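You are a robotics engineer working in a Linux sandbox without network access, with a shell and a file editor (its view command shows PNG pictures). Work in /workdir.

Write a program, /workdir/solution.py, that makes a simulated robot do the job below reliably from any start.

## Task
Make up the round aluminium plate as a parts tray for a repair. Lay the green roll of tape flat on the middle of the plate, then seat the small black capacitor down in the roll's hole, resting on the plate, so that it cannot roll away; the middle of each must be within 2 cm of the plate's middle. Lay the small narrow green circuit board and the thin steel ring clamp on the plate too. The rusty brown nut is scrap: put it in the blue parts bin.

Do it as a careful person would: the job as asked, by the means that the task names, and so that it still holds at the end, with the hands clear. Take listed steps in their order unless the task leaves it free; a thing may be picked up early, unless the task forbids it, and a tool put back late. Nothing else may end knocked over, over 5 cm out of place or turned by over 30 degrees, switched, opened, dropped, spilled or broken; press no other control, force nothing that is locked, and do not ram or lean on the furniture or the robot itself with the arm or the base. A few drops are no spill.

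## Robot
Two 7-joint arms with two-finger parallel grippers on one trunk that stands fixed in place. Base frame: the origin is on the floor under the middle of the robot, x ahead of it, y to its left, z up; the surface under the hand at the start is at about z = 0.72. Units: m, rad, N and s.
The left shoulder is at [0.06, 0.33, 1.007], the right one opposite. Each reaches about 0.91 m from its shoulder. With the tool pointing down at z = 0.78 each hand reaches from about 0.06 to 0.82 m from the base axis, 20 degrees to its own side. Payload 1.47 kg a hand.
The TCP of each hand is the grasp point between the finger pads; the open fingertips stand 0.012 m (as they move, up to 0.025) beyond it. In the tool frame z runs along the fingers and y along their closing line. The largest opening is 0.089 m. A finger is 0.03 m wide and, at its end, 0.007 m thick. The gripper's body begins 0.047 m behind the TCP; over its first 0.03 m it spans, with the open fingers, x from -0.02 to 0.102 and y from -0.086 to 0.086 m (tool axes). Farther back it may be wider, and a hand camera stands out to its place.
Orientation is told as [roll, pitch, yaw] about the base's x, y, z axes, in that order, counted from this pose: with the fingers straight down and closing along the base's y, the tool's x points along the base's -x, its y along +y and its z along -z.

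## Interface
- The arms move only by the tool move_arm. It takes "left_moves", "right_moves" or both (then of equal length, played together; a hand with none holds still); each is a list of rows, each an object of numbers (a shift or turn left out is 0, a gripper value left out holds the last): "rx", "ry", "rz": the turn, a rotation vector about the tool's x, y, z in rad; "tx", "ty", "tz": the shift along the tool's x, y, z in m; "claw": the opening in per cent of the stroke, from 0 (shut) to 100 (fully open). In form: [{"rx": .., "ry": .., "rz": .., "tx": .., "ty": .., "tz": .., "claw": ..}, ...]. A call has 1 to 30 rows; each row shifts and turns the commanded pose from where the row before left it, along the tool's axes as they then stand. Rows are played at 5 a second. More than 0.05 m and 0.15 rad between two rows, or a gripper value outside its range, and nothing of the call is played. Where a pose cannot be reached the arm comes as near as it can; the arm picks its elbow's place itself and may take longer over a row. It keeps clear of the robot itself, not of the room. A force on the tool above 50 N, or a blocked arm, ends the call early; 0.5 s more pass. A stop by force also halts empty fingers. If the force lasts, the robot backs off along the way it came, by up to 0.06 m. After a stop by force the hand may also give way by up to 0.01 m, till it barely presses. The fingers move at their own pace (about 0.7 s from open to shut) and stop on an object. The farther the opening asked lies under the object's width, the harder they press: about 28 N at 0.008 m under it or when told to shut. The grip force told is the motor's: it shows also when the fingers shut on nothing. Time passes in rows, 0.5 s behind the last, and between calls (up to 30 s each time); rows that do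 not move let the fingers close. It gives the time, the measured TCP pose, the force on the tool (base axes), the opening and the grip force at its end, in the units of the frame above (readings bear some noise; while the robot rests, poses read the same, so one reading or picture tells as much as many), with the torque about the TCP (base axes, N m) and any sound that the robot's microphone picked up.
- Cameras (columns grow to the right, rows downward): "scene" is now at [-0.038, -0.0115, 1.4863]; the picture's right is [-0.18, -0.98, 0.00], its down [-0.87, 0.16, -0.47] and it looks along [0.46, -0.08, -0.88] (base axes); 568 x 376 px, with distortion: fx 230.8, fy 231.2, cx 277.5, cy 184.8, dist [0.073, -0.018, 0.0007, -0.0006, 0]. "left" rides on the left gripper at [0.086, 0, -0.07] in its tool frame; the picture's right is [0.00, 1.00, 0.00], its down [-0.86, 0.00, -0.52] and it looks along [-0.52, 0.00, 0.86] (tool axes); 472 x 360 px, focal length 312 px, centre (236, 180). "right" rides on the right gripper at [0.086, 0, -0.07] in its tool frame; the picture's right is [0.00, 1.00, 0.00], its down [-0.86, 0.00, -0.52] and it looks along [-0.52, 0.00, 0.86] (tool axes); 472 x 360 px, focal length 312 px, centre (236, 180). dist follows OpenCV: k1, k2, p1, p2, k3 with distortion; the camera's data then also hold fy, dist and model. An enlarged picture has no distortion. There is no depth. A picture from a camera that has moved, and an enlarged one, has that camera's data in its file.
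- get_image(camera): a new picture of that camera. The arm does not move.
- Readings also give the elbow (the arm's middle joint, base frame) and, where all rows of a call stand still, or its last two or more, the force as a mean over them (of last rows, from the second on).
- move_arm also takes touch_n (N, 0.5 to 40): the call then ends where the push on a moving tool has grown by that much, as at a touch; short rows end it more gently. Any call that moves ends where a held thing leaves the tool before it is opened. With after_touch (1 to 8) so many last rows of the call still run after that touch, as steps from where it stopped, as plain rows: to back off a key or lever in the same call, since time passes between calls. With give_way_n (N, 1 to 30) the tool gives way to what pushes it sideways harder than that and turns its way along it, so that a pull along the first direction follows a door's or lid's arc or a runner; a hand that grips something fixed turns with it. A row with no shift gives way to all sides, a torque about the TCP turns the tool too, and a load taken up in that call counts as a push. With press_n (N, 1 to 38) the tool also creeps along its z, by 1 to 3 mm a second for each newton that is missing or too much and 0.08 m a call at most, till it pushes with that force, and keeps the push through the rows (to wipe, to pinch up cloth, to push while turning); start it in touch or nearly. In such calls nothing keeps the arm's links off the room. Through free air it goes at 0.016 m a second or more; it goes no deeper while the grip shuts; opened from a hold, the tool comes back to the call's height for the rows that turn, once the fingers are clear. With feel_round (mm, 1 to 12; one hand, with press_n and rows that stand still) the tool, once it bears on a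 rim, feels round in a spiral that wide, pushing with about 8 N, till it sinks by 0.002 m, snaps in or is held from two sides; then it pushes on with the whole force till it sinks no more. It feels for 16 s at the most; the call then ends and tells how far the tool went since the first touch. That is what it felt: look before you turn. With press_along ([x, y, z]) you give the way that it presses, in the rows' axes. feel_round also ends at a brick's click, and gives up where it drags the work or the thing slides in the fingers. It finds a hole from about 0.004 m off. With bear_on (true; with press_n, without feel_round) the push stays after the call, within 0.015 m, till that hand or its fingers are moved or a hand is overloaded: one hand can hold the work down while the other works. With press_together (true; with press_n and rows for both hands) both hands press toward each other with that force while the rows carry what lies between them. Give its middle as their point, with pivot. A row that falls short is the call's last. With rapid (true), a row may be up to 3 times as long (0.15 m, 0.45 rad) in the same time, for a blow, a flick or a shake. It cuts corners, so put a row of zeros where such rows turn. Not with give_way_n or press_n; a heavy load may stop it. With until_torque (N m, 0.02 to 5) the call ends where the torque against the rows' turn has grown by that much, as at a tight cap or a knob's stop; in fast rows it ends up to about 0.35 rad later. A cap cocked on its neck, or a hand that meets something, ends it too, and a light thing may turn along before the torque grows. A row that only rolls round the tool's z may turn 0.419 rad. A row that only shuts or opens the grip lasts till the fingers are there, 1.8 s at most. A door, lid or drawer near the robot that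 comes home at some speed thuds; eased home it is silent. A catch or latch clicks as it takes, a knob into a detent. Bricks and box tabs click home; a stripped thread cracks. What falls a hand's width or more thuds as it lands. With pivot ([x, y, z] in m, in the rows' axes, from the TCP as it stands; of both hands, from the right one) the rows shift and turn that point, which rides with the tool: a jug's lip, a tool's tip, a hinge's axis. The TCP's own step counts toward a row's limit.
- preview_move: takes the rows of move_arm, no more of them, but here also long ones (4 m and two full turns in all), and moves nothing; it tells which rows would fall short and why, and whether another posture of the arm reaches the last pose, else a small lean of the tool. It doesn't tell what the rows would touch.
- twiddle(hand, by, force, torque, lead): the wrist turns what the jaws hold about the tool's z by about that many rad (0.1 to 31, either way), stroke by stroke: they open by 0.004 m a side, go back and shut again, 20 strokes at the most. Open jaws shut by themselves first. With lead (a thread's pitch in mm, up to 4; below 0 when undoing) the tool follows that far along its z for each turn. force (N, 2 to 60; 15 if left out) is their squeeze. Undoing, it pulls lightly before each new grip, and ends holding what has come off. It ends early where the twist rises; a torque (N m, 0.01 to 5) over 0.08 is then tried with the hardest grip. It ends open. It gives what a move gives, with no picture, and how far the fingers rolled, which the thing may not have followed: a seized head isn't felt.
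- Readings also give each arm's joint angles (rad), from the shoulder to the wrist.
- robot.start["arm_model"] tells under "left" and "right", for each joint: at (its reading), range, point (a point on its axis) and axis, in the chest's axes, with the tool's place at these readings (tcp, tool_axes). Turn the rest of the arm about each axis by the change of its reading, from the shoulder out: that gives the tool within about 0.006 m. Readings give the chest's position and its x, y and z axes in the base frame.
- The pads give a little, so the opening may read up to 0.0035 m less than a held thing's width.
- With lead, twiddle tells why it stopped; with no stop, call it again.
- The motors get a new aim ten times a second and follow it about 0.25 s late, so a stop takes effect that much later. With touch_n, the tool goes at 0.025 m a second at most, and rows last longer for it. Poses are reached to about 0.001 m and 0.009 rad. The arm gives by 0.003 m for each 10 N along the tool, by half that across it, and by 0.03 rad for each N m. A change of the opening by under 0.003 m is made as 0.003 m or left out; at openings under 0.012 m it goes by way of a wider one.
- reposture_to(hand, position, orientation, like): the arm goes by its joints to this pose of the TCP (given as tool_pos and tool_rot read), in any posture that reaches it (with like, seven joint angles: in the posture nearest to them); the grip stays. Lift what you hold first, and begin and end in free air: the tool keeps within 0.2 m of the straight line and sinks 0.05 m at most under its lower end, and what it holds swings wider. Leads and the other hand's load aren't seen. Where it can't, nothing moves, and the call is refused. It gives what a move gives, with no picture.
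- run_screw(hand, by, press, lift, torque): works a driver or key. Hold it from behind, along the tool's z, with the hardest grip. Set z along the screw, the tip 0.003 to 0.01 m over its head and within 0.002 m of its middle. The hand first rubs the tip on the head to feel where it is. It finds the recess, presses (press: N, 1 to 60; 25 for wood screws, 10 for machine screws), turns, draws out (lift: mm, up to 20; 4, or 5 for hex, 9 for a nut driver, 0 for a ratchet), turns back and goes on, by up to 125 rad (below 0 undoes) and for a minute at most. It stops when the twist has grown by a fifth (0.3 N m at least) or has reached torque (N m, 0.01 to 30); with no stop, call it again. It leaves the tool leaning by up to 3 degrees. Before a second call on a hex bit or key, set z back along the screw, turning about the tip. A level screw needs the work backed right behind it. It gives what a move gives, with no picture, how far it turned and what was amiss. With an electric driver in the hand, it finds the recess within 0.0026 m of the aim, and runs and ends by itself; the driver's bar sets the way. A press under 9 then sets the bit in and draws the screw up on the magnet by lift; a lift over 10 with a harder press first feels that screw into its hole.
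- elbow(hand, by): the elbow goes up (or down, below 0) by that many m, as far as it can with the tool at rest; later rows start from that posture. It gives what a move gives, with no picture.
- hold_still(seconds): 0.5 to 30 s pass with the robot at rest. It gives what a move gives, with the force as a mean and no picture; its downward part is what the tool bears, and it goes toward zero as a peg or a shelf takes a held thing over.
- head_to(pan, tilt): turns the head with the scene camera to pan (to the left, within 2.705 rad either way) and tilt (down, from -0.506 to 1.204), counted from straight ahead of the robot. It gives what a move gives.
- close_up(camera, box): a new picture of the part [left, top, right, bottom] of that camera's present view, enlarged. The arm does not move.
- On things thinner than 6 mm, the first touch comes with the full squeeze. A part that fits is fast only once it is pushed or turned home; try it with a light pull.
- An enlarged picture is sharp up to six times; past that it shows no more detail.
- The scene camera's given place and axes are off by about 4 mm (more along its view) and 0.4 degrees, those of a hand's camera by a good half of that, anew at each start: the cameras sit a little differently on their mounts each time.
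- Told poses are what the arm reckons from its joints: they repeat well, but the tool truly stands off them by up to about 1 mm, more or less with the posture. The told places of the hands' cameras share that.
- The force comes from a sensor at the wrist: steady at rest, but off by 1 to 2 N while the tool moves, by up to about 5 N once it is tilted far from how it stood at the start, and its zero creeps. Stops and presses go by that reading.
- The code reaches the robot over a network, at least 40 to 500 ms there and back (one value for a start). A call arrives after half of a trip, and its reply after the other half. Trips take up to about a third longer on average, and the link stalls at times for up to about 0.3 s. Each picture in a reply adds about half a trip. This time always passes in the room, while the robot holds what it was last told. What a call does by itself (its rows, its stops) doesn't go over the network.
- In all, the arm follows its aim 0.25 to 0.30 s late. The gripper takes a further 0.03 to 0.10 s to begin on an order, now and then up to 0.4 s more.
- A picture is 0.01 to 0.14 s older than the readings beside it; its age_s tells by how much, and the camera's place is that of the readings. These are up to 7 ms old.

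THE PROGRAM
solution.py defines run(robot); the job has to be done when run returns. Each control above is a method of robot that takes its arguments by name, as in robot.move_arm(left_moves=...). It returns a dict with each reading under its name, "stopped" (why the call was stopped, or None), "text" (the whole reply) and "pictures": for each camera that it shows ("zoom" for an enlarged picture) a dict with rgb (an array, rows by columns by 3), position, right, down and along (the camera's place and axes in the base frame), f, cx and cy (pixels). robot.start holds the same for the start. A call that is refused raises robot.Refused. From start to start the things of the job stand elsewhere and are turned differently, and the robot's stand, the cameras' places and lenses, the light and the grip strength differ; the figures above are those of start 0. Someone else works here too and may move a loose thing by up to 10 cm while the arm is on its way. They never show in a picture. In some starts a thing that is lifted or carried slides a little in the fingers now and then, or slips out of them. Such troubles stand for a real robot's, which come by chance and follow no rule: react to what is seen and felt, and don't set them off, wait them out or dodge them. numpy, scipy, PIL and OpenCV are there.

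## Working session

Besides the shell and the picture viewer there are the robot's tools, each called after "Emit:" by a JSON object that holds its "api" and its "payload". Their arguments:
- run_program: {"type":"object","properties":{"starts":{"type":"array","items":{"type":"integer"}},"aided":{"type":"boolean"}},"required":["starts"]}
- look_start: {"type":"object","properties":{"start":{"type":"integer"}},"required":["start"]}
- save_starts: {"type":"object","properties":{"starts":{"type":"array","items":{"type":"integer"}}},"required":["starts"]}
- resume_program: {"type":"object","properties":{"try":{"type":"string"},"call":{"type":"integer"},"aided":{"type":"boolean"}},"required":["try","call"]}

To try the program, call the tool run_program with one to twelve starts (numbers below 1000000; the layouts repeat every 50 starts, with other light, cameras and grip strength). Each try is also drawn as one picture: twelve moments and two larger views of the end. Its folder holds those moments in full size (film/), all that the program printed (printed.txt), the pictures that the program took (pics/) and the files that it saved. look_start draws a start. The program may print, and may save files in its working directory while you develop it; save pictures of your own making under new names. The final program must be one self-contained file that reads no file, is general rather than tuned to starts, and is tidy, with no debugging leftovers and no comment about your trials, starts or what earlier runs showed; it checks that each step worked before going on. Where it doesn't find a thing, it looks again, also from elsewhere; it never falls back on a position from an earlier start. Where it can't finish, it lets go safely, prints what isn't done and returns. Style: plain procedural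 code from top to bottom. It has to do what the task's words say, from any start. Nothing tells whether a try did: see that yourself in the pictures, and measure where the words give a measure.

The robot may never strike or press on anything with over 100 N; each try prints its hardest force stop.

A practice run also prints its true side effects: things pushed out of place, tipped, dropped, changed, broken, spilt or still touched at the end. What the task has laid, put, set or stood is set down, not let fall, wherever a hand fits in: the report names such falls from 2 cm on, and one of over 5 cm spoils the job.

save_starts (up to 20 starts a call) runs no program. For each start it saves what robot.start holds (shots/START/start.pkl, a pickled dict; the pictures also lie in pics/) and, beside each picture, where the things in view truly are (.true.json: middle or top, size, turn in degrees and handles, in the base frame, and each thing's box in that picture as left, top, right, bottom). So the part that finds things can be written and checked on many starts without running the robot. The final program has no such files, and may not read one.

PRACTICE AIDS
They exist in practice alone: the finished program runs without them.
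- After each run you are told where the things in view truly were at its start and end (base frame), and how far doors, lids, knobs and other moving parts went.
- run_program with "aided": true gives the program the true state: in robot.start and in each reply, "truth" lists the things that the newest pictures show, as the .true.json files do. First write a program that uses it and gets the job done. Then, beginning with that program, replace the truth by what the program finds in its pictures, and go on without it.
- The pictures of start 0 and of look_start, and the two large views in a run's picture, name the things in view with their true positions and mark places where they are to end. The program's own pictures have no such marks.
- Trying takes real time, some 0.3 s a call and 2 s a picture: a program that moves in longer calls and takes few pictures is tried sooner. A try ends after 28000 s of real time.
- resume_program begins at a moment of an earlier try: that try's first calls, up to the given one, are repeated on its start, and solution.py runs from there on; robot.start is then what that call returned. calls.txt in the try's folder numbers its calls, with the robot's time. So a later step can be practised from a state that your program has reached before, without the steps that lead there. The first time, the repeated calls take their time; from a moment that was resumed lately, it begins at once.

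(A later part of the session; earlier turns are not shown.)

View /workdir/v/a.png

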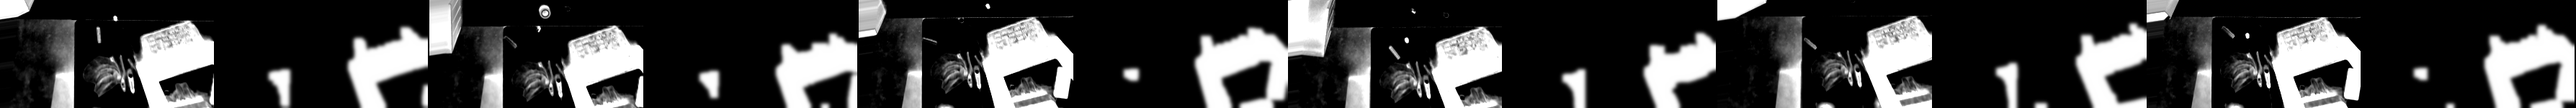

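```bash
cd /workdir && wc -l dev/*.py && cat dev/job.py
```

```text
  166 dev/aided1.py
   50 dev/base.py
   45 dev/cal.py
   29 dev/cal2.py
   30 dev/debug.py
   11 dev/ds.py
   27 dev/e1.py
   32 dev/e2.py
   19 dev/e3.py
   47 dev/ev.py
   23 dev/evp.py
   12 dev/feas.py
  552 dev/job.py
   18 dev/kin.py
  198 dev/motion.py
    9 dev/rep.py
  281 dev/vision.py
   30 dev/vw.py
 1579 total


# ---------------------------------------------------------------- keeping track of things
PARTS = ("tape", "capacitor", "board", "clamp", "nut")
BENCH_VIEWS = [(x, y) for y in (0.02, 0.4) for x in (0.3, 0.52, 0.74)]
SWEEP = [("left", (0.36, 0.45)), ("left", (0.6, 0.35)), ("left", (0.36, 0.15)), ("left", (0.68, 0.08)),
         ("right", (0.42, -0.05)), ("right", (0.42, -0.35))]


def update(name, pictures, centre=None, half=0.55):
    """Note the likeliest place of a thing in these pictures; False if they do not show it."""
    found = [f for picture in pictures for f in find_in(picture, name, centre, half)]
    found = [f for f in found if f["xy"][0] > 0.1 and min(apart(f["xy"], s) for s in SHOULDER.values()) < 0.92]
    doubt = lambda f: sum(0.3 for other, xy in state["vain"] if other == name and apart(xy, f["xy"]) < 0.02)
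    if found:
        state["things"][name] = max(found, key=lambda f: f["score"] + 0.3 * f["bare"] - doubt(f))
    return bool(found)


def survey(robot, names):
    """Look over the bench with the head, both hands out of the way; also map the bulky things at the rear."""
    for hand in sorted(state["out"]):
        park(robot, hand)
    photo(robot, "scene")
    pictures = [zoom(robot, "scene", at((0.43, -0.15), TABLE), 1.0)]
    for name in {"plate", "bin"} & set(names):
        update(name, pictures)
    pictures += [zoom(robot, "scene", at(xy, TABLE), 0.52) for xy in BENCH_VIEWS]
    for name in set(names) - {"plate", "bin"}:
        update(name, pictures)
    rear = plan_view(zoom(robot, "scene", at((0.75, 0.2), TABLE), 1.2), TABLE, np.array([0.8, 0.15]), np.array([0.3, 0.6]), 0.004)
    black = ((rear["dark"] > 0.9) & (np.abs(rear["warm"]) < 0.3)).astype(np.float32)
    bulky = cv2.dilate(cv2.erode(black, np.ones((5, 5))), np.ones((11, 11)))
    state["rear"] = dict(rear, bulky=cv2.GaussianBlur(bulky, (0, 0), 2.5))
    cv2.imwrite('bulky.png', (np.hstack([rear['dark'], state['rear']['bulky']]) * 255).astype(np.uint8))  #DBG
    log('survey', {n: (t['xy'].round(3), round(t['score'], 2), err(n)) for n, t in state['things'].items() if n in names})  #DBG


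def overlook(robot, xy, height, hand=None):
    """Look down on xy from high up; returns the hand that did and its picture, or None."""
    poses = []
    for side in [hand] if hand else SIDE:
        for turn in (0.6, 1.5, 2.4):
            for lean in (0.35, 0.2, 0.0, -0.2):
                yaw = bearing(side, xy) + SIDE[side] * turn
                eye, view = axes(yaw, lean) @ CAMERA_PLACE, axes(yaw, lean) @ CAMERA_VIEW
                position = at(xy - eye[:2] + view[:2] * (height + eye[2]) / view[2], TABLE + height)
                if in_reach(side, position, yaw, lean):
                    cost = 0.1 * turn - lean + (0.0 if side in state["out"] else 0.5 - 0.05 * SIDE[side])
                    poses.append((cost, side, position, yaw, lean))
    for _, side, position, yaw, lean in sorted(poses, key=lambda pose: pose[0])[:2]:
        if state["out"] == {side}:
            rise(robot, side, TABLE + 0.15)
        if travel(robot, side, position, yaw, lean):
            return side, photo(robot, side)
    return None


def search(robot, name):
    """Find a thing that is not where it was: from above that place, from the head, then along the bench."""
    log('  search', name)  #DBG
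    lost = state["things"].pop(name, None)
    places = [(None, lost["xy"])] if lost else []
    for hand, xy in places + [("head", None)] + SWEEP:
        if hand == "head":
            survey(robot, [name])
        else:
            looked = overlook(robot, np.array(xy), 0.2 if name == "clamp" else 0.3, hand)
            if looked:
                update(name, [looked[1]])
        if name in state["things"]:
            return True
    return False


def follow(robot, name):
    """See from the head whether someone has moved the plate or the bin, and if so go by its new place."""
    old = state["things"][name]
    update(name, [zoom(robot, "scene", at(old["xy"], TABLE + 0.03), 0.8)], old["xy"], 0.32)
    shift = state["things"][name]["xy"] - old["xy"]
    if np.linalg.norm(shift) < 0.04:
        state["things"][name] = old
        return False
    log('  !! follow', name, shift)  #DBG
    for part in state["done"] - {"nut"} if name == "plate" else ():
        state["things"][part]["xy"] = state["things"][part]["xy"] + shift
    return True


def discs(name):
    """A thing's footprint as discs (middle, radius)."""
    thing = state["things"][name]
    if name == "board":
        return [(thing["xy"] + along * unit(thing["yaw"]), 0.012) for along in np.linspace(-0.034, 0.034, 7)]
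    if name == "clamp":
        return [(thing["xy"], 0.016), (thing["xy"] + 0.018 * unit(thing["yaw"]), 0.006)]
    return [(thing["xy"], {"tape": TAPE_RADIUS, "plate": PLATE_RADIUS}.get(name, 0.0125))]


def overlap(points, names, margin):
    """How far the points reach into the footprints of the named things, widened by a margin."""
    depths = [radius + margin - np.linalg.norm(points - middle, axis=-1).min()
              for name in names if name in state["things"] for middle, radius in discs(name)]
    return max(depths + [0.0])


def lies_on_plate(name):
    """Whether all of a part lies inside the plate's rim, and not on another part."""
    middles = np.array([middle for middle, _ in discs(name)])
    inside = np.linalg.norm(middles - state["things"]["plate"]["xy"], axis=1).max() < PLATE_RADIUS - 0.03
    return inside and overlap(middles, state["done"] - {name, "nut"}, 0.006) == 0


def capacitor_in_hole(picture):
    """Whether the tape's hole, seen from above, shows something black and not just the bright plate."""
    tape = state["things"]["tape"]
    view = plan_view(picture, tape["floor"] + 0.012, tape["xy"], 0.1)
    points = tape["xy"] + np.array([p for p in grid(0.013, 0.001) if np.hypot(*p) < 0.013])
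    black = (sample(view, "dark", points) > 0.75) & (sample(view, "warm", points) < 0.14)
    log('    hole black %.2f' % black.mean())  #DBG
    return black.mean() > 0.15


def inspect_plate(robot):
    """Measure the plate and what lies on it from above, and note which steps hold."""
    things, done = state["things"], state["done"]
    for _ in range(3):
        old = things["plate"]
        looked = overlook(robot, old["xy"], 0.3)
        if looked and update("plate", [looked[1]]):
            if apart(things["plate"]["xy"], old["xy"]) < 0.04:
                break
        elif not search(robot, "plate"):
            things["plate"] = old
            return
    else:
        return
    middle = things["plate"]["xy"]
    picture = zoom(robot, looked[0], at(middle, TABLE), 0.32)
    shown = [name for name in ("tape", "board", "clamp") if update(name, [picture], middle, 0.16)]
    done &= {"nut"}
    if "tape" in shown and apart(things["tape"]["xy"], middle) < 0.008:
        done.add("tape")
    if "tape" in shown and apart(things["tape"]["xy"], middle) < 0.11 and capacitor_in_hole(picture):
        things["capacitor"] = dict(things["tape"], shape="capacitor")
        done.add("capacitor")
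    for name in ("board", "clamp"):
        if name in shown and lies_on_plate(name):
            done.add(name)
    log('  plate', err('plate'), {n: (round(things[n]['score'], 2), round(apart(things[n]['xy'], middle), 3), err(n)) for n in shown}, sorted(done))  #DBG


def inspect_bin(robot):
    """Measure the bin from above, and note whether the nut lies in it."""
    old = state["things"]["bin"]
    looked = overlook(robot, old["xy"], 0.36, "right")
    if not (looked and update("bin", [looked[1]], old["xy"], 0.3)):
        if not search(robot, "bin"):
            state["things"]["bin"] = old
        return
    the_bin = state["things"]["bin"]
    view = plan_view(looked[1], TABLE + 0.01, the_bin["xy"], 0.2)
    ground = np.array([the_bin["xy"] + u * unit(the_bin["yaw"]) + v * unit(the_bin["yaw"] + np.pi / 2)
                       for u, v in grid(0.096, 0.002) if abs(v) < 0.058])
    other_colour = (sample(view, "blue", ground) < 0.2) & (sample(view, "seen", ground) > 0.5)
    log('  bin', err('bin'), 'area mm2', other_colour.sum() * 4)  #DBG
    if other_colour.sum() * 0.002 ** 2 > 0.0001:
        state["done"].add("nut")


# ---------------------------------------------------------------- picking up
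# The ways to pinch each shape: yaw of the hand against the shape's, width, height of the part,
# height of the fingertips over the ground, how far askew the fingers may close, and a cost.
# The capacitor is held high, so that it reaches into the tape's hole when the fingers rest on the tape.
GRIPS = {
    "tape": [(0.0, 0.062, 0.010, 0.003, 0.0, 0.0)],
    "capacitor": [(np.pi / 2, 0.022, 0.012, 0.007, 0.0, 0.0), (0.0, 0.016, 0.008, 0.003, 0.0, 0.9)],
    "upright capacitor": [(0.0, 0.016, 0.018, 0.012, 0.0, 0.0)],
    "board": [(0.0, 0.020, 0.006, 0.0005, 1.05, 0.0)],
    "clamp": [(0.0, 0.031, 0.002, 0.0003, 0.0, 0.0)],
    "nut": [(np.pi / 6, 0.021, 0.007, 0.001, 0.0, 0.0)],
    "upright nut": [(np.pi / 2, 0.012, 0.012, 0.003, 0.0, 0.0), (0.0, 0.024, 0.012, 0.003, 0.0, 0.6)],
}
HAND_HULL = np.array([(x, y, z) for x, half, z in ((0.115, 0.025, -0.05), (0.02, 0.086, -0.05), (-0.03, 0.07, -0.06),
                                                  (-0.05, 0.04, -0.13), (-0.05, 0.04, -0.22)) for y in (-half, half)])
HOVER = 0.09


def finger_marks(xy, yaw, opening):
    """Where the two fingers come down."""
    return np.array([xy + along * unit(yaw) + side * (opening / 2 + out) * unit(yaw + np.pi / 2)
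                     for along in (-FINGER_HALF, 0, FINGER_HALF) for side in (1, -1) for out in (0.0, 0.009)])


def crowding(position, yaw, lean):
    """A cost for the body of the hand coming near the bin or the bulky things at the rear."""
    hull = position + HAND_HULL @ axes(yaw, lean).T
    cost = 1.5 * (sample(state["rear"], "bulky", hull[:, :2]) * sample(state["rear"], "seen", hull[:, :2])).max()
    the_bin = state["things"].get("bin")
    if the_bin is not None:
        flat = (hull[:, :2] - the_bin["xy"]) @ np.c_[unit(the_bin["yaw"]), unit(the_bin["yaw"] + np.pi / 2)]
        outside = np.c_[np.abs(flat) - BIN_SIZE[:2] / 2, hull[:, 2] - TABLE - BIN_SIZE[2]]
        cost += 150 * max(0.0, 0.025 - outside.max(1).min())
    return cost


def grasps(name, hand):
    """All the ways in which a hand could take a part where it lies, each with a cost."""
    part = state["things"][name]
    period = SHAPES[part["shape"]][1]
    others = [other for other in PARTS if other != name and not (name == "tape" and other in state["done"] & {"capacitor"})]
    others += ["plate"] if part["floor"] == TABLE else []
    for turn, width, height, clear, most_skew, cost in GRIPS[part["shape"]]:
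        square = part["yaw"] + turn
        for yaw in yaws_for(hand, part["xy"], square, np.pi / 24):
            skew = abs(wrap(yaw - square, period)) if period else 0.0
            lug = abs(np.sin(yaw - square)) if name == "clamp" else 0.0
            for shift in (0.0, 0.007, -0.007) if skew < most_skew + 0.01 else ():
                xy = part["xy"] + shift * unit(yaw)
                for lean in np.arange(0.0, 0.95, 0.05):
                    slope = max(np.tan(lean), 1e-3)
                    inset = min(FINGER_HALF, 0.5 * (height - clear) * (1 / slope - slope))
                    corner = axes(yaw, lean) @ [-FINGER_HALF, 0, tip_length(width)]
                    position = at(xy + inset * unit(yaw), part["floor"] + clear) - corner
                    if in_reach(hand, position, yaw, lean) and in_reach(hand, position + [0, 0, HOVER], yaw, lean):
                        break
                else:
                    continue
                wrist = twist(hand, xy, yaw)
                across = width / np.cos(skew) + min(2 * FINGER_HALF, height * (1 / slope + slope)) * np.tan(skew)
                opening = across + 0.012 * lug + (0.02 if name == "tape" else 0.014)
                if opening > STROKE + 0.004 or (lean > 0.3 and wrist > 1.5 and (hand == "right" or wrist < 2.85)):
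                    continue
                marks = finger_marks(xy, yaw, opening)
                clutter = (sample(part["view"], "seen", marks) - sample(part["view"], "bare", marks)).mean()
                failures = sum(apart(place, part["xy"]) < 0.01 and abs(wrap(yaw - tried, np.pi)) < 0.4 for place, tried in state["failed"])
< truncated lines 273-285 >
    return min(options, key=lambda g: g["cost"] + liking[g["hand"]] + change(g), default=None)


def still_there(robot, hand, name):
    """Look at a part again; True if it lies as it did."""
    old = state["things"][name]
    if not update(name, [photo(robot, hand)], old["xy"], 0.07):
        log('    not seen', name)  #DBG
        return False
    new = state["things"][name]
    period = SHAPES[new["shape"]][1]
    turned = abs(wrap(new["yaw"] - old["yaw"], period)) if period else 0.0
    log('    again', name, '%.2f' % new['score'], 'moved %.1f mm %.2f' % (1000 * apart(new["xy"], old["xy"]), turned), err(name))  #DBG
    return apart(new["xy"], old["xy"]) < 0.004 and turned < 0.3


def approach(robot, name):
    """Bring open fingers just over a part that is seen to lie still; returns the grasp, or None."""
    grasp = None
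    for _ in range(8):
        if name not in state["things"] and not search(robot, name):
            return None
        hover = choose_grasp(name, grasp)
        if hover is None:
            log('  no grasp', state['things'][name]['xy'])  #DBG
            state["vain"].append((name, state["things"][name]["xy"]))
            search(robot, name)
            continue
        hand, expected = hover["hand"], state["things"][name]["xy"]
        if not travel(robot, hand, hover["position"] + [0, 0, HOVER], hover["yaw"], hover["lean"]):
            state["failed"].append((expected, hover["yaw"]))
            continue
        if not update(name, [photo(robot, hand)], expected, 0.2):
            state["failed"].append((expected, hover["yaw"]))
            state["vain"].append((name, expected))
            if not search(robot, name):
                return None
            continue
        grasp = choose_grasp(name, hover)
        log('    hover', name, '%.2f' % state['things'][name]['score'], err(name), grasp and (grasp['hand'], 'yaw %.2f lean %.2f cost %.2f open %.3f w %.3f' % (grasp['yaw'], grasp['lean'], grasp['cost'], grasp['opening'], grasp['width'])))  #DBG
        if not grasp or grasp["hand"] != hand or apart(grasp["position"], hover["position"]) > 0.03 or abs(grasp["yaw"] - hover["yaw"]) > 0.35:
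            continue
        low = at(grasp["position"], state["things"][name]["floor"] + 0.027 + tip_depth(grasp["opening"], grasp["lean"]))
        before = state["things"][name]["xy"]
        if move(robot, hand, low, grasp["yaw"], grasp["lean"], grasp["opening"]) and still_there(robot, hand, name):
            grasp["position"][:2] += (state["things"][name]["xy"] - before) / 2
            return grasp
    return None


def holds(hold):
    return opening_of(hold["hand"]) > hold["width"] - 0.0065


def pick(robot, name):
    """Pinch a part and lift it a little; returns the hold, or None."""
    hold = approach(robot, name)
    if hold is None:
        return None
    hand, lean, part = hold["hand"], hold["lean"], state["things"][name]
    touch = feel_down(robot, hand, hold["position"], part["floor"] + tip_depth(hold["opening"], lean))
    floor = None if touch is None else touch - tip_depth(opening_of(hand), lean)
    log('  floor', floor, part['floor'], state['reading'][hand + '_joint angles'])  #DBG
    if floor is not None and floor < part["floor"] + (0.004 if part["floor"] == TABLE else 0.009):
        move(robot, hand, at(hold["position"], floor + hold["clear"] + tip_depth(hold["width"], lean)))
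        state["hold"] = hold
        set_fingers(robot, hand, hold["width"] - 0.009)
        position = tool_pose(hand)[0]
        hold["hang"] = position[2] - min(floor, part["floor"] + 0.001)
        hold["ahead"] = (part["xy"] - position[:2]) @ unit(hold["yaw"])
        # Tape that is on the plate already is barely lifted, so that it takes along what is in its hole.
        hold["level"] = part["floor"] + 0.002 if name == "tape" and part["floor"] > TABLE else max(TABLE + 0.033, floor + 0.02)
        log('  width', opening_of(hand), state['reading'][hand + '_grasp_force'], 'ahead %.4f' % hold['ahead'])  #DBG
        if holds(hold) and opening_of(hand) < hold["width"] + 0.008:
            if move(robot, hand, at(position, hold["level"] + hold["hang"]), step=0.01) and holds(hold):
                return hold
        log('  !! grip failed', opening_of(hand), state['reading']['stopped'])  #DBG
        let_go(robot)
    state["failed"].append((part["xy"], hold["yaw"]))
    rise(robot, hand, TABLE + 0.1)
    return None


# ---------------------------------------------------------------- setting down
def tcp_over(hold, xy, yaw, level):
    """Where the TCP stands when the held part is over xy with its underside at this level."""
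    return at(xy - hold["ahead"] * unit(yaw), level + hold["hang"])


def carry(robot, hold, xy, yaw, level=None):
    goal = tcp_over(hold, xy, yaw, level or hold["level"])
    return move(robot, hold["hand"], goal, yaw, step=0.02 if hold["name"] == "capacitor" else 0.03) and holds(hold)


def lower(robot, hold, xy, floor):
    """Lower the held part onto xy; True if it came to rest at that height."""
    goal = tcp_over(hold, xy, tool_pose(hold["hand"])[1], floor)
    touch = feel_down(robot, hold["hand"], goal, goal[2])
    log('  lower', hold['name'], 'touch %s mm' % (touch and round(1000 * (touch - goal[2]), 1)), opening_of(hold['hand']))  #DBG
    hold["resting"] = touch is not None
    return touch is not None and touch < goal[2] + 0.0045 and holds(hold)


def let_go(robot):
    """Open the fingers, first setting down what they still hold in the air, and draw the hand up."""
    hold = state.pop("hold", None)
    if hold is None:
        return
    hand, name = hold["hand"], hold["name"]
    position, yaw, _, _ = tool_pose(hand)
    xy = position[:2] + hold.get("ahead", 0.0) * unit(yaw)
    if not holds(hold): log('  !! LOST', name, position, state['reading']['stopped'])  #DBG
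    if holds(hold) and "hang" in hold and not hold.get("resting"):
        lower(robot, hold, xy, floor_at(xy))
    set_fingers(robot, hand, max(hold["width"], opening_of(hand)) + (0.016 if name == "tape" else 0.009))
    rise(robot, hand, tool_pose(hand)[0][2] + 0.02, step=0.007)
    rise(robot, hand, TABLE + (0.19 if passes_bin(position, position) else 0.1))
    state["things"][name] = dict(state["things"][name], xy=xy, floor=floor_at(xy))


def choose_place(hold):
    """Where on the plate the held part goes, and the hand's yaw there; None if out of reach."""
    name, hand, things = hold["name"], hold["hand"], state["things"]
    middle, (here, yaw_now, _, _) = things["plate"]["xy"], tool_pose(hand)
    others = [other for other in PARTS if other != name]
    places = []
    for yaw in yaws_for(hand, middle, yaw_now, np.pi / 12):
        if name in ("tape", "capacitor"):
            spots = [middle if name == "tape" else things["tape"]["xy"]]
        else:
            out = 0.07 * unit(yaw + np.pi / 2) if name == "board" else 0.068 * unit(yaw)
            spots = [middle + out, middle - out]
        for xy in spots:
            position = tcp_over(hold, xy, yaw, floor_at(xy))
            if not all(in_reach(hand, position + [0, 0, up], yaw, hold["lean"]) for up in (0.0, 0.06)):
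                continue
            cost = 0.2 * abs(yaw - yaw_now) + crowding(position, yaw, hold["lean"])
            if name != "capacitor":
                cost += 50 * overlap(finger_marks(xy, yaw, hold["width"] + 0.012), others, 0.006)
            if name in ("board", "clamp"):
                body = xy + np.outer(np.linspace(-1, 1, 5) * (0.035 if name == "board" else 0.012), unit(yaw))
                cost += 100 * overlap(body, others, 0.022) + 8 * overlap(np.linspace(here[:2], xy, 30), ["tape"], 0.02)
            places.append((cost, xy, yaw))
    return min(places, key=lambda place: place[0])[1:] if places else None


def aim_at_hole(robot, hand):
    """With the capacitor over the tape, see where the tape truly is; True if it is right below."""
    old = state["things"]["tape"]["xy"]
    picture = photo(robot, hand)
    if not update("tape", [picture], old, 0.1):
        log('    tape not seen')  #DBG
        update("tape", [zoom(robot, "scene", at(old, TABLE), 0.45)], old, 0.16)
        return False
    log('    hole %.2f' % state['things']['tape']['score'], 'off %.1f' % (1000 * apart(state["things"]["tape"]["xy"], old)), err('tape'))  #DBG
    return apart(state["things"]["tape"]["xy"], old) < 0.004


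def lay_on_plate(robot, name):
    """Pick a part, set it down in its place on the plate, and inspect the plate."""
    hold = pick(robot, name)
    nudges = [0.0, 0.007, -0.007]
    for _ in range(7 if hold else 0):
        place = choose_place(hold)
        if place is None:
            break
        xy, yaw = place
        hold["resting"] = False
        if not carry(robot, hold, xy, yaw):
            if holds(hold):
                continue
            break
        if name == "capacitor":
            if not aim_at_hole(robot, hold["hand"]):
                continue
            xy = state["things"]["tape"]["xy"]
        elif follow(robot, "plate"):
            continue
        floor = floor_at(xy) + (TAPE_HEIGHT - hold["clear"] if name == "capacitor" else 0.0)
        # A part that has slid in the fingers may catch on something: then try a little to either side.
        if lower(robot, hold, xy + nudges.pop(0) * unit(yaw), floor) or not holds(hold) or not nudges:
            break
        rise(robot, hold["hand"], hold["level"] + hold["hang"])
        hold["resting"] = False
    let_go(robot)
    inspect_plate(robot)


def pass_to_right_hand(robot, hold):
    """Set the nut down on a bare stretch of bench that the right hand reaches."""
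    middle = state["things"]["plate"]["xy"]
    view = plan_view(zoom(robot, "scene", at(middle + [0, 0.15], TABLE), 0.8), TABLE, middle, 0.4, 0.002)
    ring = np.concatenate([circle(radius, 0)[:, :2] for radius in (0.0, 0.02, 0.04, 0.06)])
    spots = [xy for xy in middle + grid(0.3, 0.015) if apart(xy, middle) > PLATE_RADIUS + 0.04 and xy[1] > middle[1]
             and all(0.27 < apart(xy, shoulder) < 0.66 for shoulder in SHOULDER.values())]
    if spots:
        xy = max(spots, key=lambda p: sample(view, "bare", p + ring).mean() - 0.2 * abs(p[0] - middle[0]) - 0.2 * apart(p, middle))
        yaw = min(yaws_for(hold["hand"], xy, hold["yaw"], 0.2), key=lambda a: abs(a - hold["yaw"]))
        log('  relay', xy, sample(view, "bare", xy + ring).mean())  #DBG
        if carry(robot, hold, xy, yaw):
            lower(robot, hold, xy, TABLE)
    let_go(robot)


def last_low_point(start):
    """The point on the plate where the nut, coming from start, rises to the bin without passing over the parts."""
    middle, goal = state["things"]["plate"]["xy"], state["things"]["bin"]["xy"]
    points = [middle + 0.1 * unit(turn) for turn in TURNS if apart(middle + 0.1 * unit(turn), goal) > 0.27]
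    way = lambda point: np.r_[np.linspace(start, point, 30), np.linspace(point, goal, 30)]
    return min(points, key=lambda point: 4 * overlap(way(point), ["tape"], 0.03) + overlap(way(point), ["board", "clamp"], 0.02)
               + 0.3 * apart(point, goal), default=start)


def put_in_bin(robot, hold):
    """Carry the nut low till near the bin, over its wall, and down to its floor."""
    hand, over = hold["hand"], TABLE + BIN_SIZE[2] + 0.025
    for attempt in range(4):
        the_bin = state["things"]["bin"]
        yaws = yaws_for(hand, the_bin["xy"], the_bin["yaw"], np.pi)
        reaches = lambda a: in_reach(hand, tcp_over(hold, the_bin["xy"] + 0.035 * unit(a), a, over), a, hold["lean"])
        yaw = min(yaws, key=lambda a: abs(a - tool_pose(hand)[1]) + 10 * (not reaches(a)))
        xy = the_bin["xy"] + 0.035 * unit(yaw)
        here = tool_pose(hand)[0][:2]
        hold["resting"] = False
        if attempt == 0 and apart(here, the_bin["xy"]) > 0.38 and "plate" in state["things"]:
            carry(robot, hold, last_low_point(here), yaw)
        if not (holds(hold) and rise(robot, hand, over + hold["hang"]) and holds(hold) and carry(robot, hold, xy, yaw, over)):
            if holds(hold):
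                continue
            break
        if attempt == 0 and follow(robot, "bin"):
            continue
        seen = fit(plan_view(photo(robot, hand), TABLE + BIN_SIZE[2], the_bin["xy"], 0.2, 0.0015), "bin", the_bin["xy"])
        log('    bin held %.2f' % seen['score'], (1000 * (seen['xy'] - the_bin['xy'])).round(1), round(wrap(seen['yaw'] - the_bin['yaw'], np.pi), 2))  #DBG
        if seen["score"] > 0.25 and abs((seen["xy"] - the_bin["xy"]) @ unit(yaw + np.pi / 2)) > 0.007:
            state["things"]["bin"] = seen
        elif lower(robot, hold, xy, TABLE + 0.004) or not holds(hold):
            break
    let_go(robot)


def scrap_nut(robot):
    hold = pick(robot, "nut")
    if hold and hold["hand"] == "left":
        pass_to_right_hand(robot, hold)
    elif hold:
        put_in_bin(robot, hold)
        inspect_bin(robot)


# ---------------------------------------------------------------- the job
STEPS = {"tape": "the tape is not on the middle of the plate", "capacitor": "the capacitor is not in the tape's hole",
         "board": "the circuit board is not on the plate", "clamp": "the ring clamp is not on the plate",
         "nut": "the nut is not in the bin"}
TRIES = 7


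def do_job(robot):
    things, done = state["things"], state["done"]
    for hand in ("right", "left"):
        park(robot, hand)
    state["reading"] = robot.head_to(pan=0.15, tilt=1.0)
    survey(robot, ("plate", "bin") + PARTS)
    tries = dict.fromkeys(PARTS, TRIES)
    if "bin" in things or search(robot, "bin"):
        inspect_bin(robot)
    else:
        tries["nut"] = 0
    if "plate" in things or search(robot, "plate"):
        inspect_plate(robot)
    else:
        return
    while True:
        waiting = [name for name in PARTS if name not in done and tries[name] > 0 and (name != "capacitor" or "tape" in done)]
        if not waiting:
            return
        name = waiting[0]
        tries[name] -= 1
        log(name, 'try', TRIES - tries[name], 't=%.0f' % state['reading']['time_s'])  #DBG
        if name not in things and not search(robot, name):
            tries[name] = min(tries[name] - 2, 1)
        elif name != "nut":
            lay_on_plate(robot, name)
        else:
            scrap_nut(robot)
            if "nut" in done or tries["nut"] <= 0:
                inspect_plate(robot)


def run(robot):
    state.clear()
    state.update(reading=robot.start, things={}, done=set(), out=set(), frames={}, vain=[], failed=[],
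                 mounts={hand: (0.15, np.zeros(3)) for hand in SIDE})
    try:
        do_job(robot)
    except robot.Refused as refusal:
        print("The robot refused a call:", refusal)
    let_go(robot)
    for hand in sorted(state["out"]):
        park(robot, hand)
    for name, complaint in STEPS.items():
        if name not in state["done"]:
            print("Not done:", complaint)
```

```bash
cd /workdir && cat dev/vision.py
```

```text
# ---------------------------------------------------------------- taking pictures
CAMERA_PLACE = np.array([0.086, 0.0, -0.07])
CAMERA_VIEW = np.array([-0.517, 0.0, 0.856])
# Edges of an open fingertip that its camera sees against the ground, in tool axes.
FINGER_EDGES = [((0.0142, 0.0531, -0.006), (0.0142, 0.0531, 0.010)), ((0.0142, 0.0521, 0.0119), (0.0142, 0.0481, 0.0119)),
                ((0.0102, 0.0455, 0.0119), (-0.0127, 0.0455, 0.0119)), ((-0.0157, 0.0455, 0.009), (-0.0157, 0.0455, -0.010))]


def project(picture, points):
    rays = np.asarray(points) - picture["position"]
    depth = np.maximum(rays @ picture["along"], 1e-3)
    return np.stack([picture["cx"] + picture["f"] * (rays @ picture["right"]) / depth,
                     picture["cy"] + picture["f"] * (rays @ picture["down"]) / depth], -1)


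def pixels(image, uv):
    return cv2.remap(image, (uv - 0.5).astype(np.float32), None, cv2.INTER_LINEAR, borderMode=cv2.BORDER_REPLICATE)


def align_camera(hand, picture):
    """Find from the outline of the open fingers how far a hand camera sits off its told place."""
    position, yaw, lean, roll = tool_pose(hand)
    frame = axes(yaw, lean, roll)
    light = np.log(cv2.GaussianBlur(picture["rgb"].mean(2).astype(np.float32), (0, 0), 0.8) + 40)
    points, normals = [], []
    for side in (1, -1):
        for ends in FINGER_EDGES:
            edge = position + (np.linspace(*ends, 10) * [1, side, 1]) @ frame.T
            du, dv = project(picture, edge[-1]) - project(picture, edge[0])
            points += list(edge)
            normals += [side * np.array([-dv, du]) / np.hypot(du, dv)] * len(edge)
    cube = np.stack(np.meshgrid(*[np.arange(-9, 10)] * 3), -1).reshape(-1, 3)
    shift = np.zeros(3)
    for step, gap in ((0.001, 2.5), (0.0002, 1.0)):
        shifts = shift + step * cube
        uv = project(picture, np.array(points) - (shifts @ frame.T)[:, None])
        scores = (pixels(light, uv + gap * np.array(normals)) - pixels(light, uv - gap * np.array(normals))).mean(1)
        shift = shifts[scores.argmax()]
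    if scores.max() > state["mounts"][hand][0]:
        state["mounts"][hand] = (scores.max(), shift)


def prepare(camera, picture):
    """Add to a picture where it shows the room; a hand camera's place is corrected and its fingers left out."""
    picture = dict(picture, clear=np.ones(picture["rgb"].shape[:2], np.float32))
    if camera in SIDE:
        position, yaw, lean, roll = tool_pose(camera)
        frame = axes(yaw, lean, roll)
        picture["position"] = picture["position"] + frame @ state["mounts"][camera][1]
        half, tip = opening_of(camera) / 2, tip_length(opening_of(camera))
        section = [(half, tip), (half + 0.01, tip), (half - 0.002, tip - 0.07), (half + 0.04, tip - 0.07)]
        for side in (1, -1):
            finger = np.array([(x, side * y, z) for x in (-0.0165, 0.0155) for y, z in section])
            corners = project(picture, position + finger @ frame.T)
            cv2.fillConvexPoly(picture["clear"], cv2.convexHull(corners.round().astype(np.int32)), 0)
    keep(camera, picture)  #DBG
    return picture


def photo(robot, camera):
    picture = spy(robot.get_image(camera=camera))["pictures"][camera]
    if camera in SIDE and opening_of(camera) > STROKE - 0.0005:
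        align_camera(camera, picture)
    state["frames"][camera] = prepare(camera, picture)
    return state["frames"][camera]


def zoom(robot, camera, point, span):
    """An enlarged picture, about span metres wide, of a point in the camera's last whole view."""
    frame = state["frames"][camera]
    size = np.array(frame["rgb"].shape[1::-1], float)
    half = size / 2 * min(1.0, frame["f"] * span / np.linalg.norm(point - frame["position"]) / size[0])
    middle = np.clip(project(frame, point), half, size - half)
    reply = spy(robot.close_up(camera=camera, box=[int(v) for v in (*(middle - half), *(middle + half))]))
    return prepare(camera, reply["pictures"]["zoom"])


# ---------------------------------------------------------------- finding things in pictures
PLATE_RADIUS, PLATE_RIM = 0.148, 0.017
BIN_SIZE = np.array([0.235, 0.15, 0.125])
TAPE_RADIUS, TAPE_HEIGHT = 0.031, 0.019
TURNS = np.linspace(0, 2 * np.pi, 48, endpoint=False)


def circle(radius, z, turns=TURNS):
    return np.c_[radius * np.cos(turns), radius * np.sin(turns), np.full(len(turns), z)]


def box(length, width, z):
    return np.array([[x * length / 2, y * width / 2, z] for x in (-1, 1) for y in (-1, 1)])


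def lying(radius, length, turns=TURNS):
    """A cylinder or prism that lies on the ground along x."""
    y, z = radius * np.cos(turns), radius * np.sin(turns)
    return np.concatenate([np.c_[np.full(len(turns), x), y, z - z.min()] for x in (-length / 2, length / 2)])


# Each shape: its colour cue, its turn of symmetry (0 if round), and its outlines as
# (corner points, +1 if the cue lies inside the outline and -1 if outside).
SHAPES = {
    "tape": ("green", 0, [(np.r_[circle(0.0305, 0), circle(0.0305, TAPE_HEIGHT)], 1), (circle(0.0197, TAPE_HEIGHT), -1)]),
    "board": ("greenish", np.pi, [(box(0.085, 0.02, 0.0066), 1)]),
    "capacitor": ("dark", np.pi, [(lying(0.008, 0.0215), 1)]),
    "upright capacitor": ("dark", 0, [(np.r_[circle(0.008, 0), circle(0.008, 0.0215)], 1)]),
    "nut": ("dark", np.pi / 3, [(np.r_[circle(0.012, 0, TURNS[::8]), circle(0.012, 0.012, TURNS[::8])], 1)]),
    "upright nut": ("dark", np.pi, [(lying(0.012, 0.012, TURNS[::8]), 1)]),
    "clamp": ("steel", 0, [(circle(0.0155, 0.002), 1), (circle(0.012, 0.002), -1)]),
    "plate": ("metal", 0, [(circle(PLATE_RADIUS, PLATE_RIM), 1)]),
    "bin": ("blue", np.pi, [(np.r_[box(*BIN_SIZE), box(0.2, 0.125, 0)], 1)]),
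}
# Each thing: the height at which it shows best, and the ranges in which its measures must lie.
LOOKS = {
    "tape": (0.017, {"score": (0.3, 2), "bare": (0.25, 2)}),
    "capacitor": (0.007, {"score": (0.42, 2), "bare": (0.5, 2), "warm": (-0.15, 0.085), "green": (-1, 0.08)}),
    "board": (0.007, {"score": (0.5, 2), "bare": (0.3, 2), "warm": (-2, 0.03)}),
    "clamp": (0.002, {"score": (0.27, 2), "bare": (0.45, 2)}),
    "nut": (0.007, {"score": (0.45, 2), "bare": (0.5, 2), "warm": (0.085, 0.5), "green": (-1, 0.08)}),
    "plate": (PLATE_RIM, {"score": (0.4, 2)}),
    "bin": (0.11, {"score": (0.4, 2)}),
}


def plan_view(picture, z, centre=None, half=0.55, pitch=None):
    """The picture laid out on the level z as a map (rows along x), with the colour cues of the things."""
    eye, (height, width) = picture["position"], picture["rgb"].shape[:2]
    corners = np.array([[0, 0], [width, 0], [0, height], [width, height], [width / 2, height / 2]])
    rays = (picture["along"] + np.outer(corners[:, 0] - picture["cx"], picture["right"]) / picture["f"]
            + np.outer(corners[:, 1] - picture["cy"], picture["down"]) / picture["f"])
    ground = eye[:2] + rays[:, :2] * ((z - eye[2]) / np.minimum(rays[:, 2], -0.2))[:, None]
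    centre = ground[4] if centre is None else centre
    low = np.clip(ground.min(0), centre - half, centre - 0.03)
    high = np.clip(ground.max(0), centre + 0.03, centre + half)
    pixel = np.linalg.norm(at(centre, z) - eye) / picture["f"]
    pitch = pitch or float(np.clip(pixel, 0.0004, 0.001))
    xs, ys = np.meshgrid(np.arange(low[0], high[0], pitch), np.arange(low[1], high[1], pitch), indexing="ij")
    uv = project(picture, np.stack([xs, ys, np.full_like(xs, z)], -1))
    seen = (uv > 1).all(-1) & (uv < [width - 1, height - 1]).all(-1) & (pixels(picture["clear"], uv) > 0.5)
    smooth = cv2.GaussianBlur(picture["rgb"].astype(np.float32), (0, 0), max(0.7, 0.5 * pitch / pixel))
    red, green, blue = cv2.split(np.log(pixels(smooth, uv) + 6))
    light, warm, pink = (red + green + blue) / 3, red - blue, (red + blue) / 2 - green
    pale = seen & (np.abs(warm + 0.08) < 0.2) & (np.abs(pink + 0.02) < 0.11)
    pale = pale if pale.sum() > 100 else np.ones_like(seen)
    bright = np.percentile(light[pale], 80)
    pale = pale & (light >= bright - 0.45)
    warm = warm - np.percentile(warm[pale], 20) - 0.02
    bare = seen & (light > bright - 0.65) & (np.abs(warm - 0.01) < 0.11) & (np.abs(pink + 0.02) < 0.11)
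    tint = pink - np.percentile(pink[pale], 20)
    cues = {"seen": seen, "bare": bare, "warm": warm,
            "dark": np.clip(bright - light - 0.25, 0, 0.7) / 0.7,
            "green": np.clip(-pink - 0.07, 0, 0.3) / 0.3,
            "greenish": np.clip(-tint - 0.015, 0, 0.12) / 0.12,
            "steel": np.clip(warm, -0.05, 0.2) / 0.2,
            "blue": np.clip(blue - green - 0.2, 0, 0.2) / 0.2,
            "metal": np.clip(tint - 0.01, 0, 0.05) / 0.05 * bare}
    return {"eye": eye, "z": z, "origin": low, "pitch": pitch, **{k: v.astype(np.float32) for k, v in cues.items()}}


def sample(view, cue, points):
    """A cue at points of the map, given as an array of shape (..., n, 2)."""
    cells = ((points - view["origin"]) / view["pitch"]).astype(np.float32).reshape(-1, points.shape[-2], 2)
    border = cv2.BORDER_CONSTANT if cue in ("seen", "bare") else cv2.BORDER_REPLICATE
    values = cv2.remap(view[cue], np.ascontiguousarray(cells[..., ::-1]), None, cv2.INTER_LINEAR, borderMode=border)
    return values.reshape(points.shape[:-1])


def on_map(view, points):
    """Where points in space appear on the map."""
    eye = view["eye"]
    return eye[:2] + (points[:, :2] - eye[:2]) * ((eye[2] - view["z"]) / (eye[2] - points[:, 2:]))


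def outline(view, shape, xy, floor, yaw):
    """Evenly spaced points of a shape's outlines on the map, and their normals away from the cue."""
    turn = np.array([[np.cos(yaw), np.sin(yaw), 0], [-np.sin(yaw), np.cos(yaw), 0], [0, 0, 1]])
    points, normals = [], []
    for corners, sense in SHAPES[shape][2]:
        flat = on_map(view, corners @ turn + at(xy, floor))
        hull = flat[cv2.convexHull((1000 * (flat - xy)).astype(np.float32), returnPoints=False)[:, 0]]
        sides = np.roll(hull, -1, 0) - hull
        lengths = np.linalg.norm(sides, axis=1)
        ends = np.cumsum(lengths)
        along = (np.arange(96) + 0.5) / 96 * ends[-1]
        side = np.searchsorted(ends, along)
        heading = sides[side] / lengths[side, None]
        points.append(hull[side] + heading * (along - ends[side] + lengths[side])[:, None])
        normals.append(sense * np.c_[heading[:, 1], -heading[:, 0]])
    return np.concatenate(points), np.concatenate(normals)


def grid(half, step):
    line = np.arange(-half, half + step / 2, step)
    return np.stack(np.meshgrid(line, line), -1).reshape(-1, 2)


def best_pose(view, shape, xy, floor, yaws, shifts, gaps):
    """The score, place and yaw at which the cue steps most sharply across the shape's outlines."""
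    cue, best = SHAPES[shape][0], (-np.inf, xy, 0.0)
    for yaw in yaws:
        points, normals = outline(view, shape, xy, floor, yaw)
        points = points + shifts[:, None]
        steps = sum(sample(view, cue, points - gap * normals) - sample(view, cue, points + gap * normals) for gap in gaps)
        seen = sample(view, "seen", points - gaps[-1] * normals) * sample(view, "seen", points + gaps[-1] * normals)
        scores = (steps * seen).mean(1) / len(gaps)
        if scores.max() > best[0]:
            best = (float(scores.max()), xy + shifts[scores.argmax()], yaw)
    return best


def floor_at(xy):
    """The height of what a thing at xy rests on: the bench, or the shallow dish of the plate."""
    plate = state["things"].get("plate")
    if plate is None or apart(xy, plate["xy"]) > PLATE_RADIUS:
        return TABLE
    return TABLE + float(np.interp(apart(xy, plate["xy"]), [0.09, 0.107, 0.132, PLATE_RADIUS], [0.002, 0.005, 0.012, PLATE_RIM]))


def fit(view, shape, xy):
    """Fit a shape near xy, from coarse to fine."""
    period = SHAPES[shape][1]
    gap, span = {"clamp": (0.0017, 0.009), "plate": (0.007, 0.035), "bin": (0.008, 0.05)}.get(shape, (0.0025, 0.009))
    floor = TABLE if shape in ("plate", "bin") else floor_at(xy)
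    yaws = np.arange(0, period, 0.12) if period else [0.0]
    _, xy, yaw = best_pose(view, shape, xy, floor, yaws, grid(span, 0.6 * gap), (gap,))
    for step, turn in ((0.25 * gap, 0.04), (0.07 * gap, 0.012)):
        yaws = yaw + turn * np.arange(-2, 3) if period else [0.0]
        _, xy, yaw = best_pose(view, shape, xy, floor, yaws, grid(4 * step, step), (0.3 * gap, 0.7 * gap))
    score = best_pose(view, shape, xy, floor, [yaw], np.zeros((1, 2)), (0.8 * gap,))[0]
    return {"shape": shape, "xy": xy, "floor": floor, "yaw": yaw, "score": score, "view": view}


def peaks(view, name, count):
    """The places where the cue of a thing stands out most from its surroundings."""
    pitch = {"plate": 0.006, "bin": 0.006, "clamp": 0.001}.get(name, 0.002)
    size = {"plate": 0.18, "bin": 0.18, "board": 0.056, "tape": 0.046}.get(name, 0.024)
    scale = view["pitch"] / pitch
    small = cv2.resize(view[SHAPES[name][0]] * view["seen"], None, fx=scale, fy=scale, interpolation=cv2.INTER_AREA)
    x, y = np.meshgrid(*[np.arange(-round(size / pitch), round(size / pitch) + 1) * pitch] * 2, indexing="ij")
    if name == "board":
        bars = [(np.abs(x * np.cos(a) + y * np.sin(a)), np.abs(y * np.cos(a) - x * np.sin(a))) for a in TURNS[:24:2]]
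        kernels = [((u < 0.042) & (v < 0.009), (u < 0.052) & (v < 0.02) & ((u > 0.045) | (v > 0.012))) for u, v in bars]
    else:
        r = np.hypot(x, y)
        inner, outer = {"tape": (0.02, 0.031), "clamp": (0.012, 0.0155), "plate": (0.09, 0.145), "bin": (0, 0.11)}.get(name, (0, 0.009))
        hole = r < (0.85 * inner if name in ("tape", "clamp") else 0)
        kernels = [((r >= inner) & (r < outer), hole | ((r > 1.15 * outer) & (r < size)))]
    response = np.max([cv2.filter2D(small, -1, (a / a.sum() - b / b.sum()).astype(np.float32), borderType=cv2.BORDER_REPLICATE)
                       for a, b in kernels], 0)
    found = []
    while len(found) < count and response.max() > 0.15:
        row, column = np.unravel_index(response.argmax(), response.shape)
        found.append(view["origin"] + (np.array([row, column]) + 0.5) * pitch - view["pitch"] / 2)
        cv2.circle(response, (int(column), int(row)), int(size / pitch * 0.8), 0, -1)
    return found


def recognise(view, name, xy):
    """Fit a thing at xy, and measure its colour and how much bare ground lies round it."""
    shapes = [shape for shape in SHAPES if shape.endswith(name)]
    thing = max((fit(view, shape, xy) for shape in shapes), key=lambda f: f["score"] - 0.06 * (f["shape"] != name))
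    rim, outward = (a[:96] for a in outline(view, thing["shape"], thing["xy"], thing["floor"], thing["yaw"]))
    around = rim + 0.008 * outward
    thing["bare"] = float(sample(view, "bare", around).sum() / max(sample(view, "seen", around).sum(), 48))
    thing["warm"] = float(np.median(sample(view, "warm", rim - 0.0018 * outward)))
    thing["green"] = float(sample(view, "green", rim - 0.0025 * outward).mean())
    if name == "clamp":
        lug = sum(sample(view, "steel", on_map(view, circle(r, 0.004) + at(thing["xy"], thing["floor"]))) for r in (0.0175, 0.02))
        thing["yaw"] = TURNS[np.argmax(lug + np.roll(lug, 1) + np.roll(lug, -1))]
    return thing


def find_in(picture, name, centre=None, half=0.55):
    """All places in a picture that look like the thing."""
    level, ranges = LOOKS[name]
    large = name in ("plate", "bin")
    view = plan_view(picture, TABLE + level, centre, half, 0.0015 if large else None)
    found = [recognise(view, name, xy) for xy in peaks(view, name, 2 if large else 8)]
    note(name, picture, found)  #DBG
    return [f for f in found if all(low < f[measure] < high for measure, (low, high) in ranges.items())]
```

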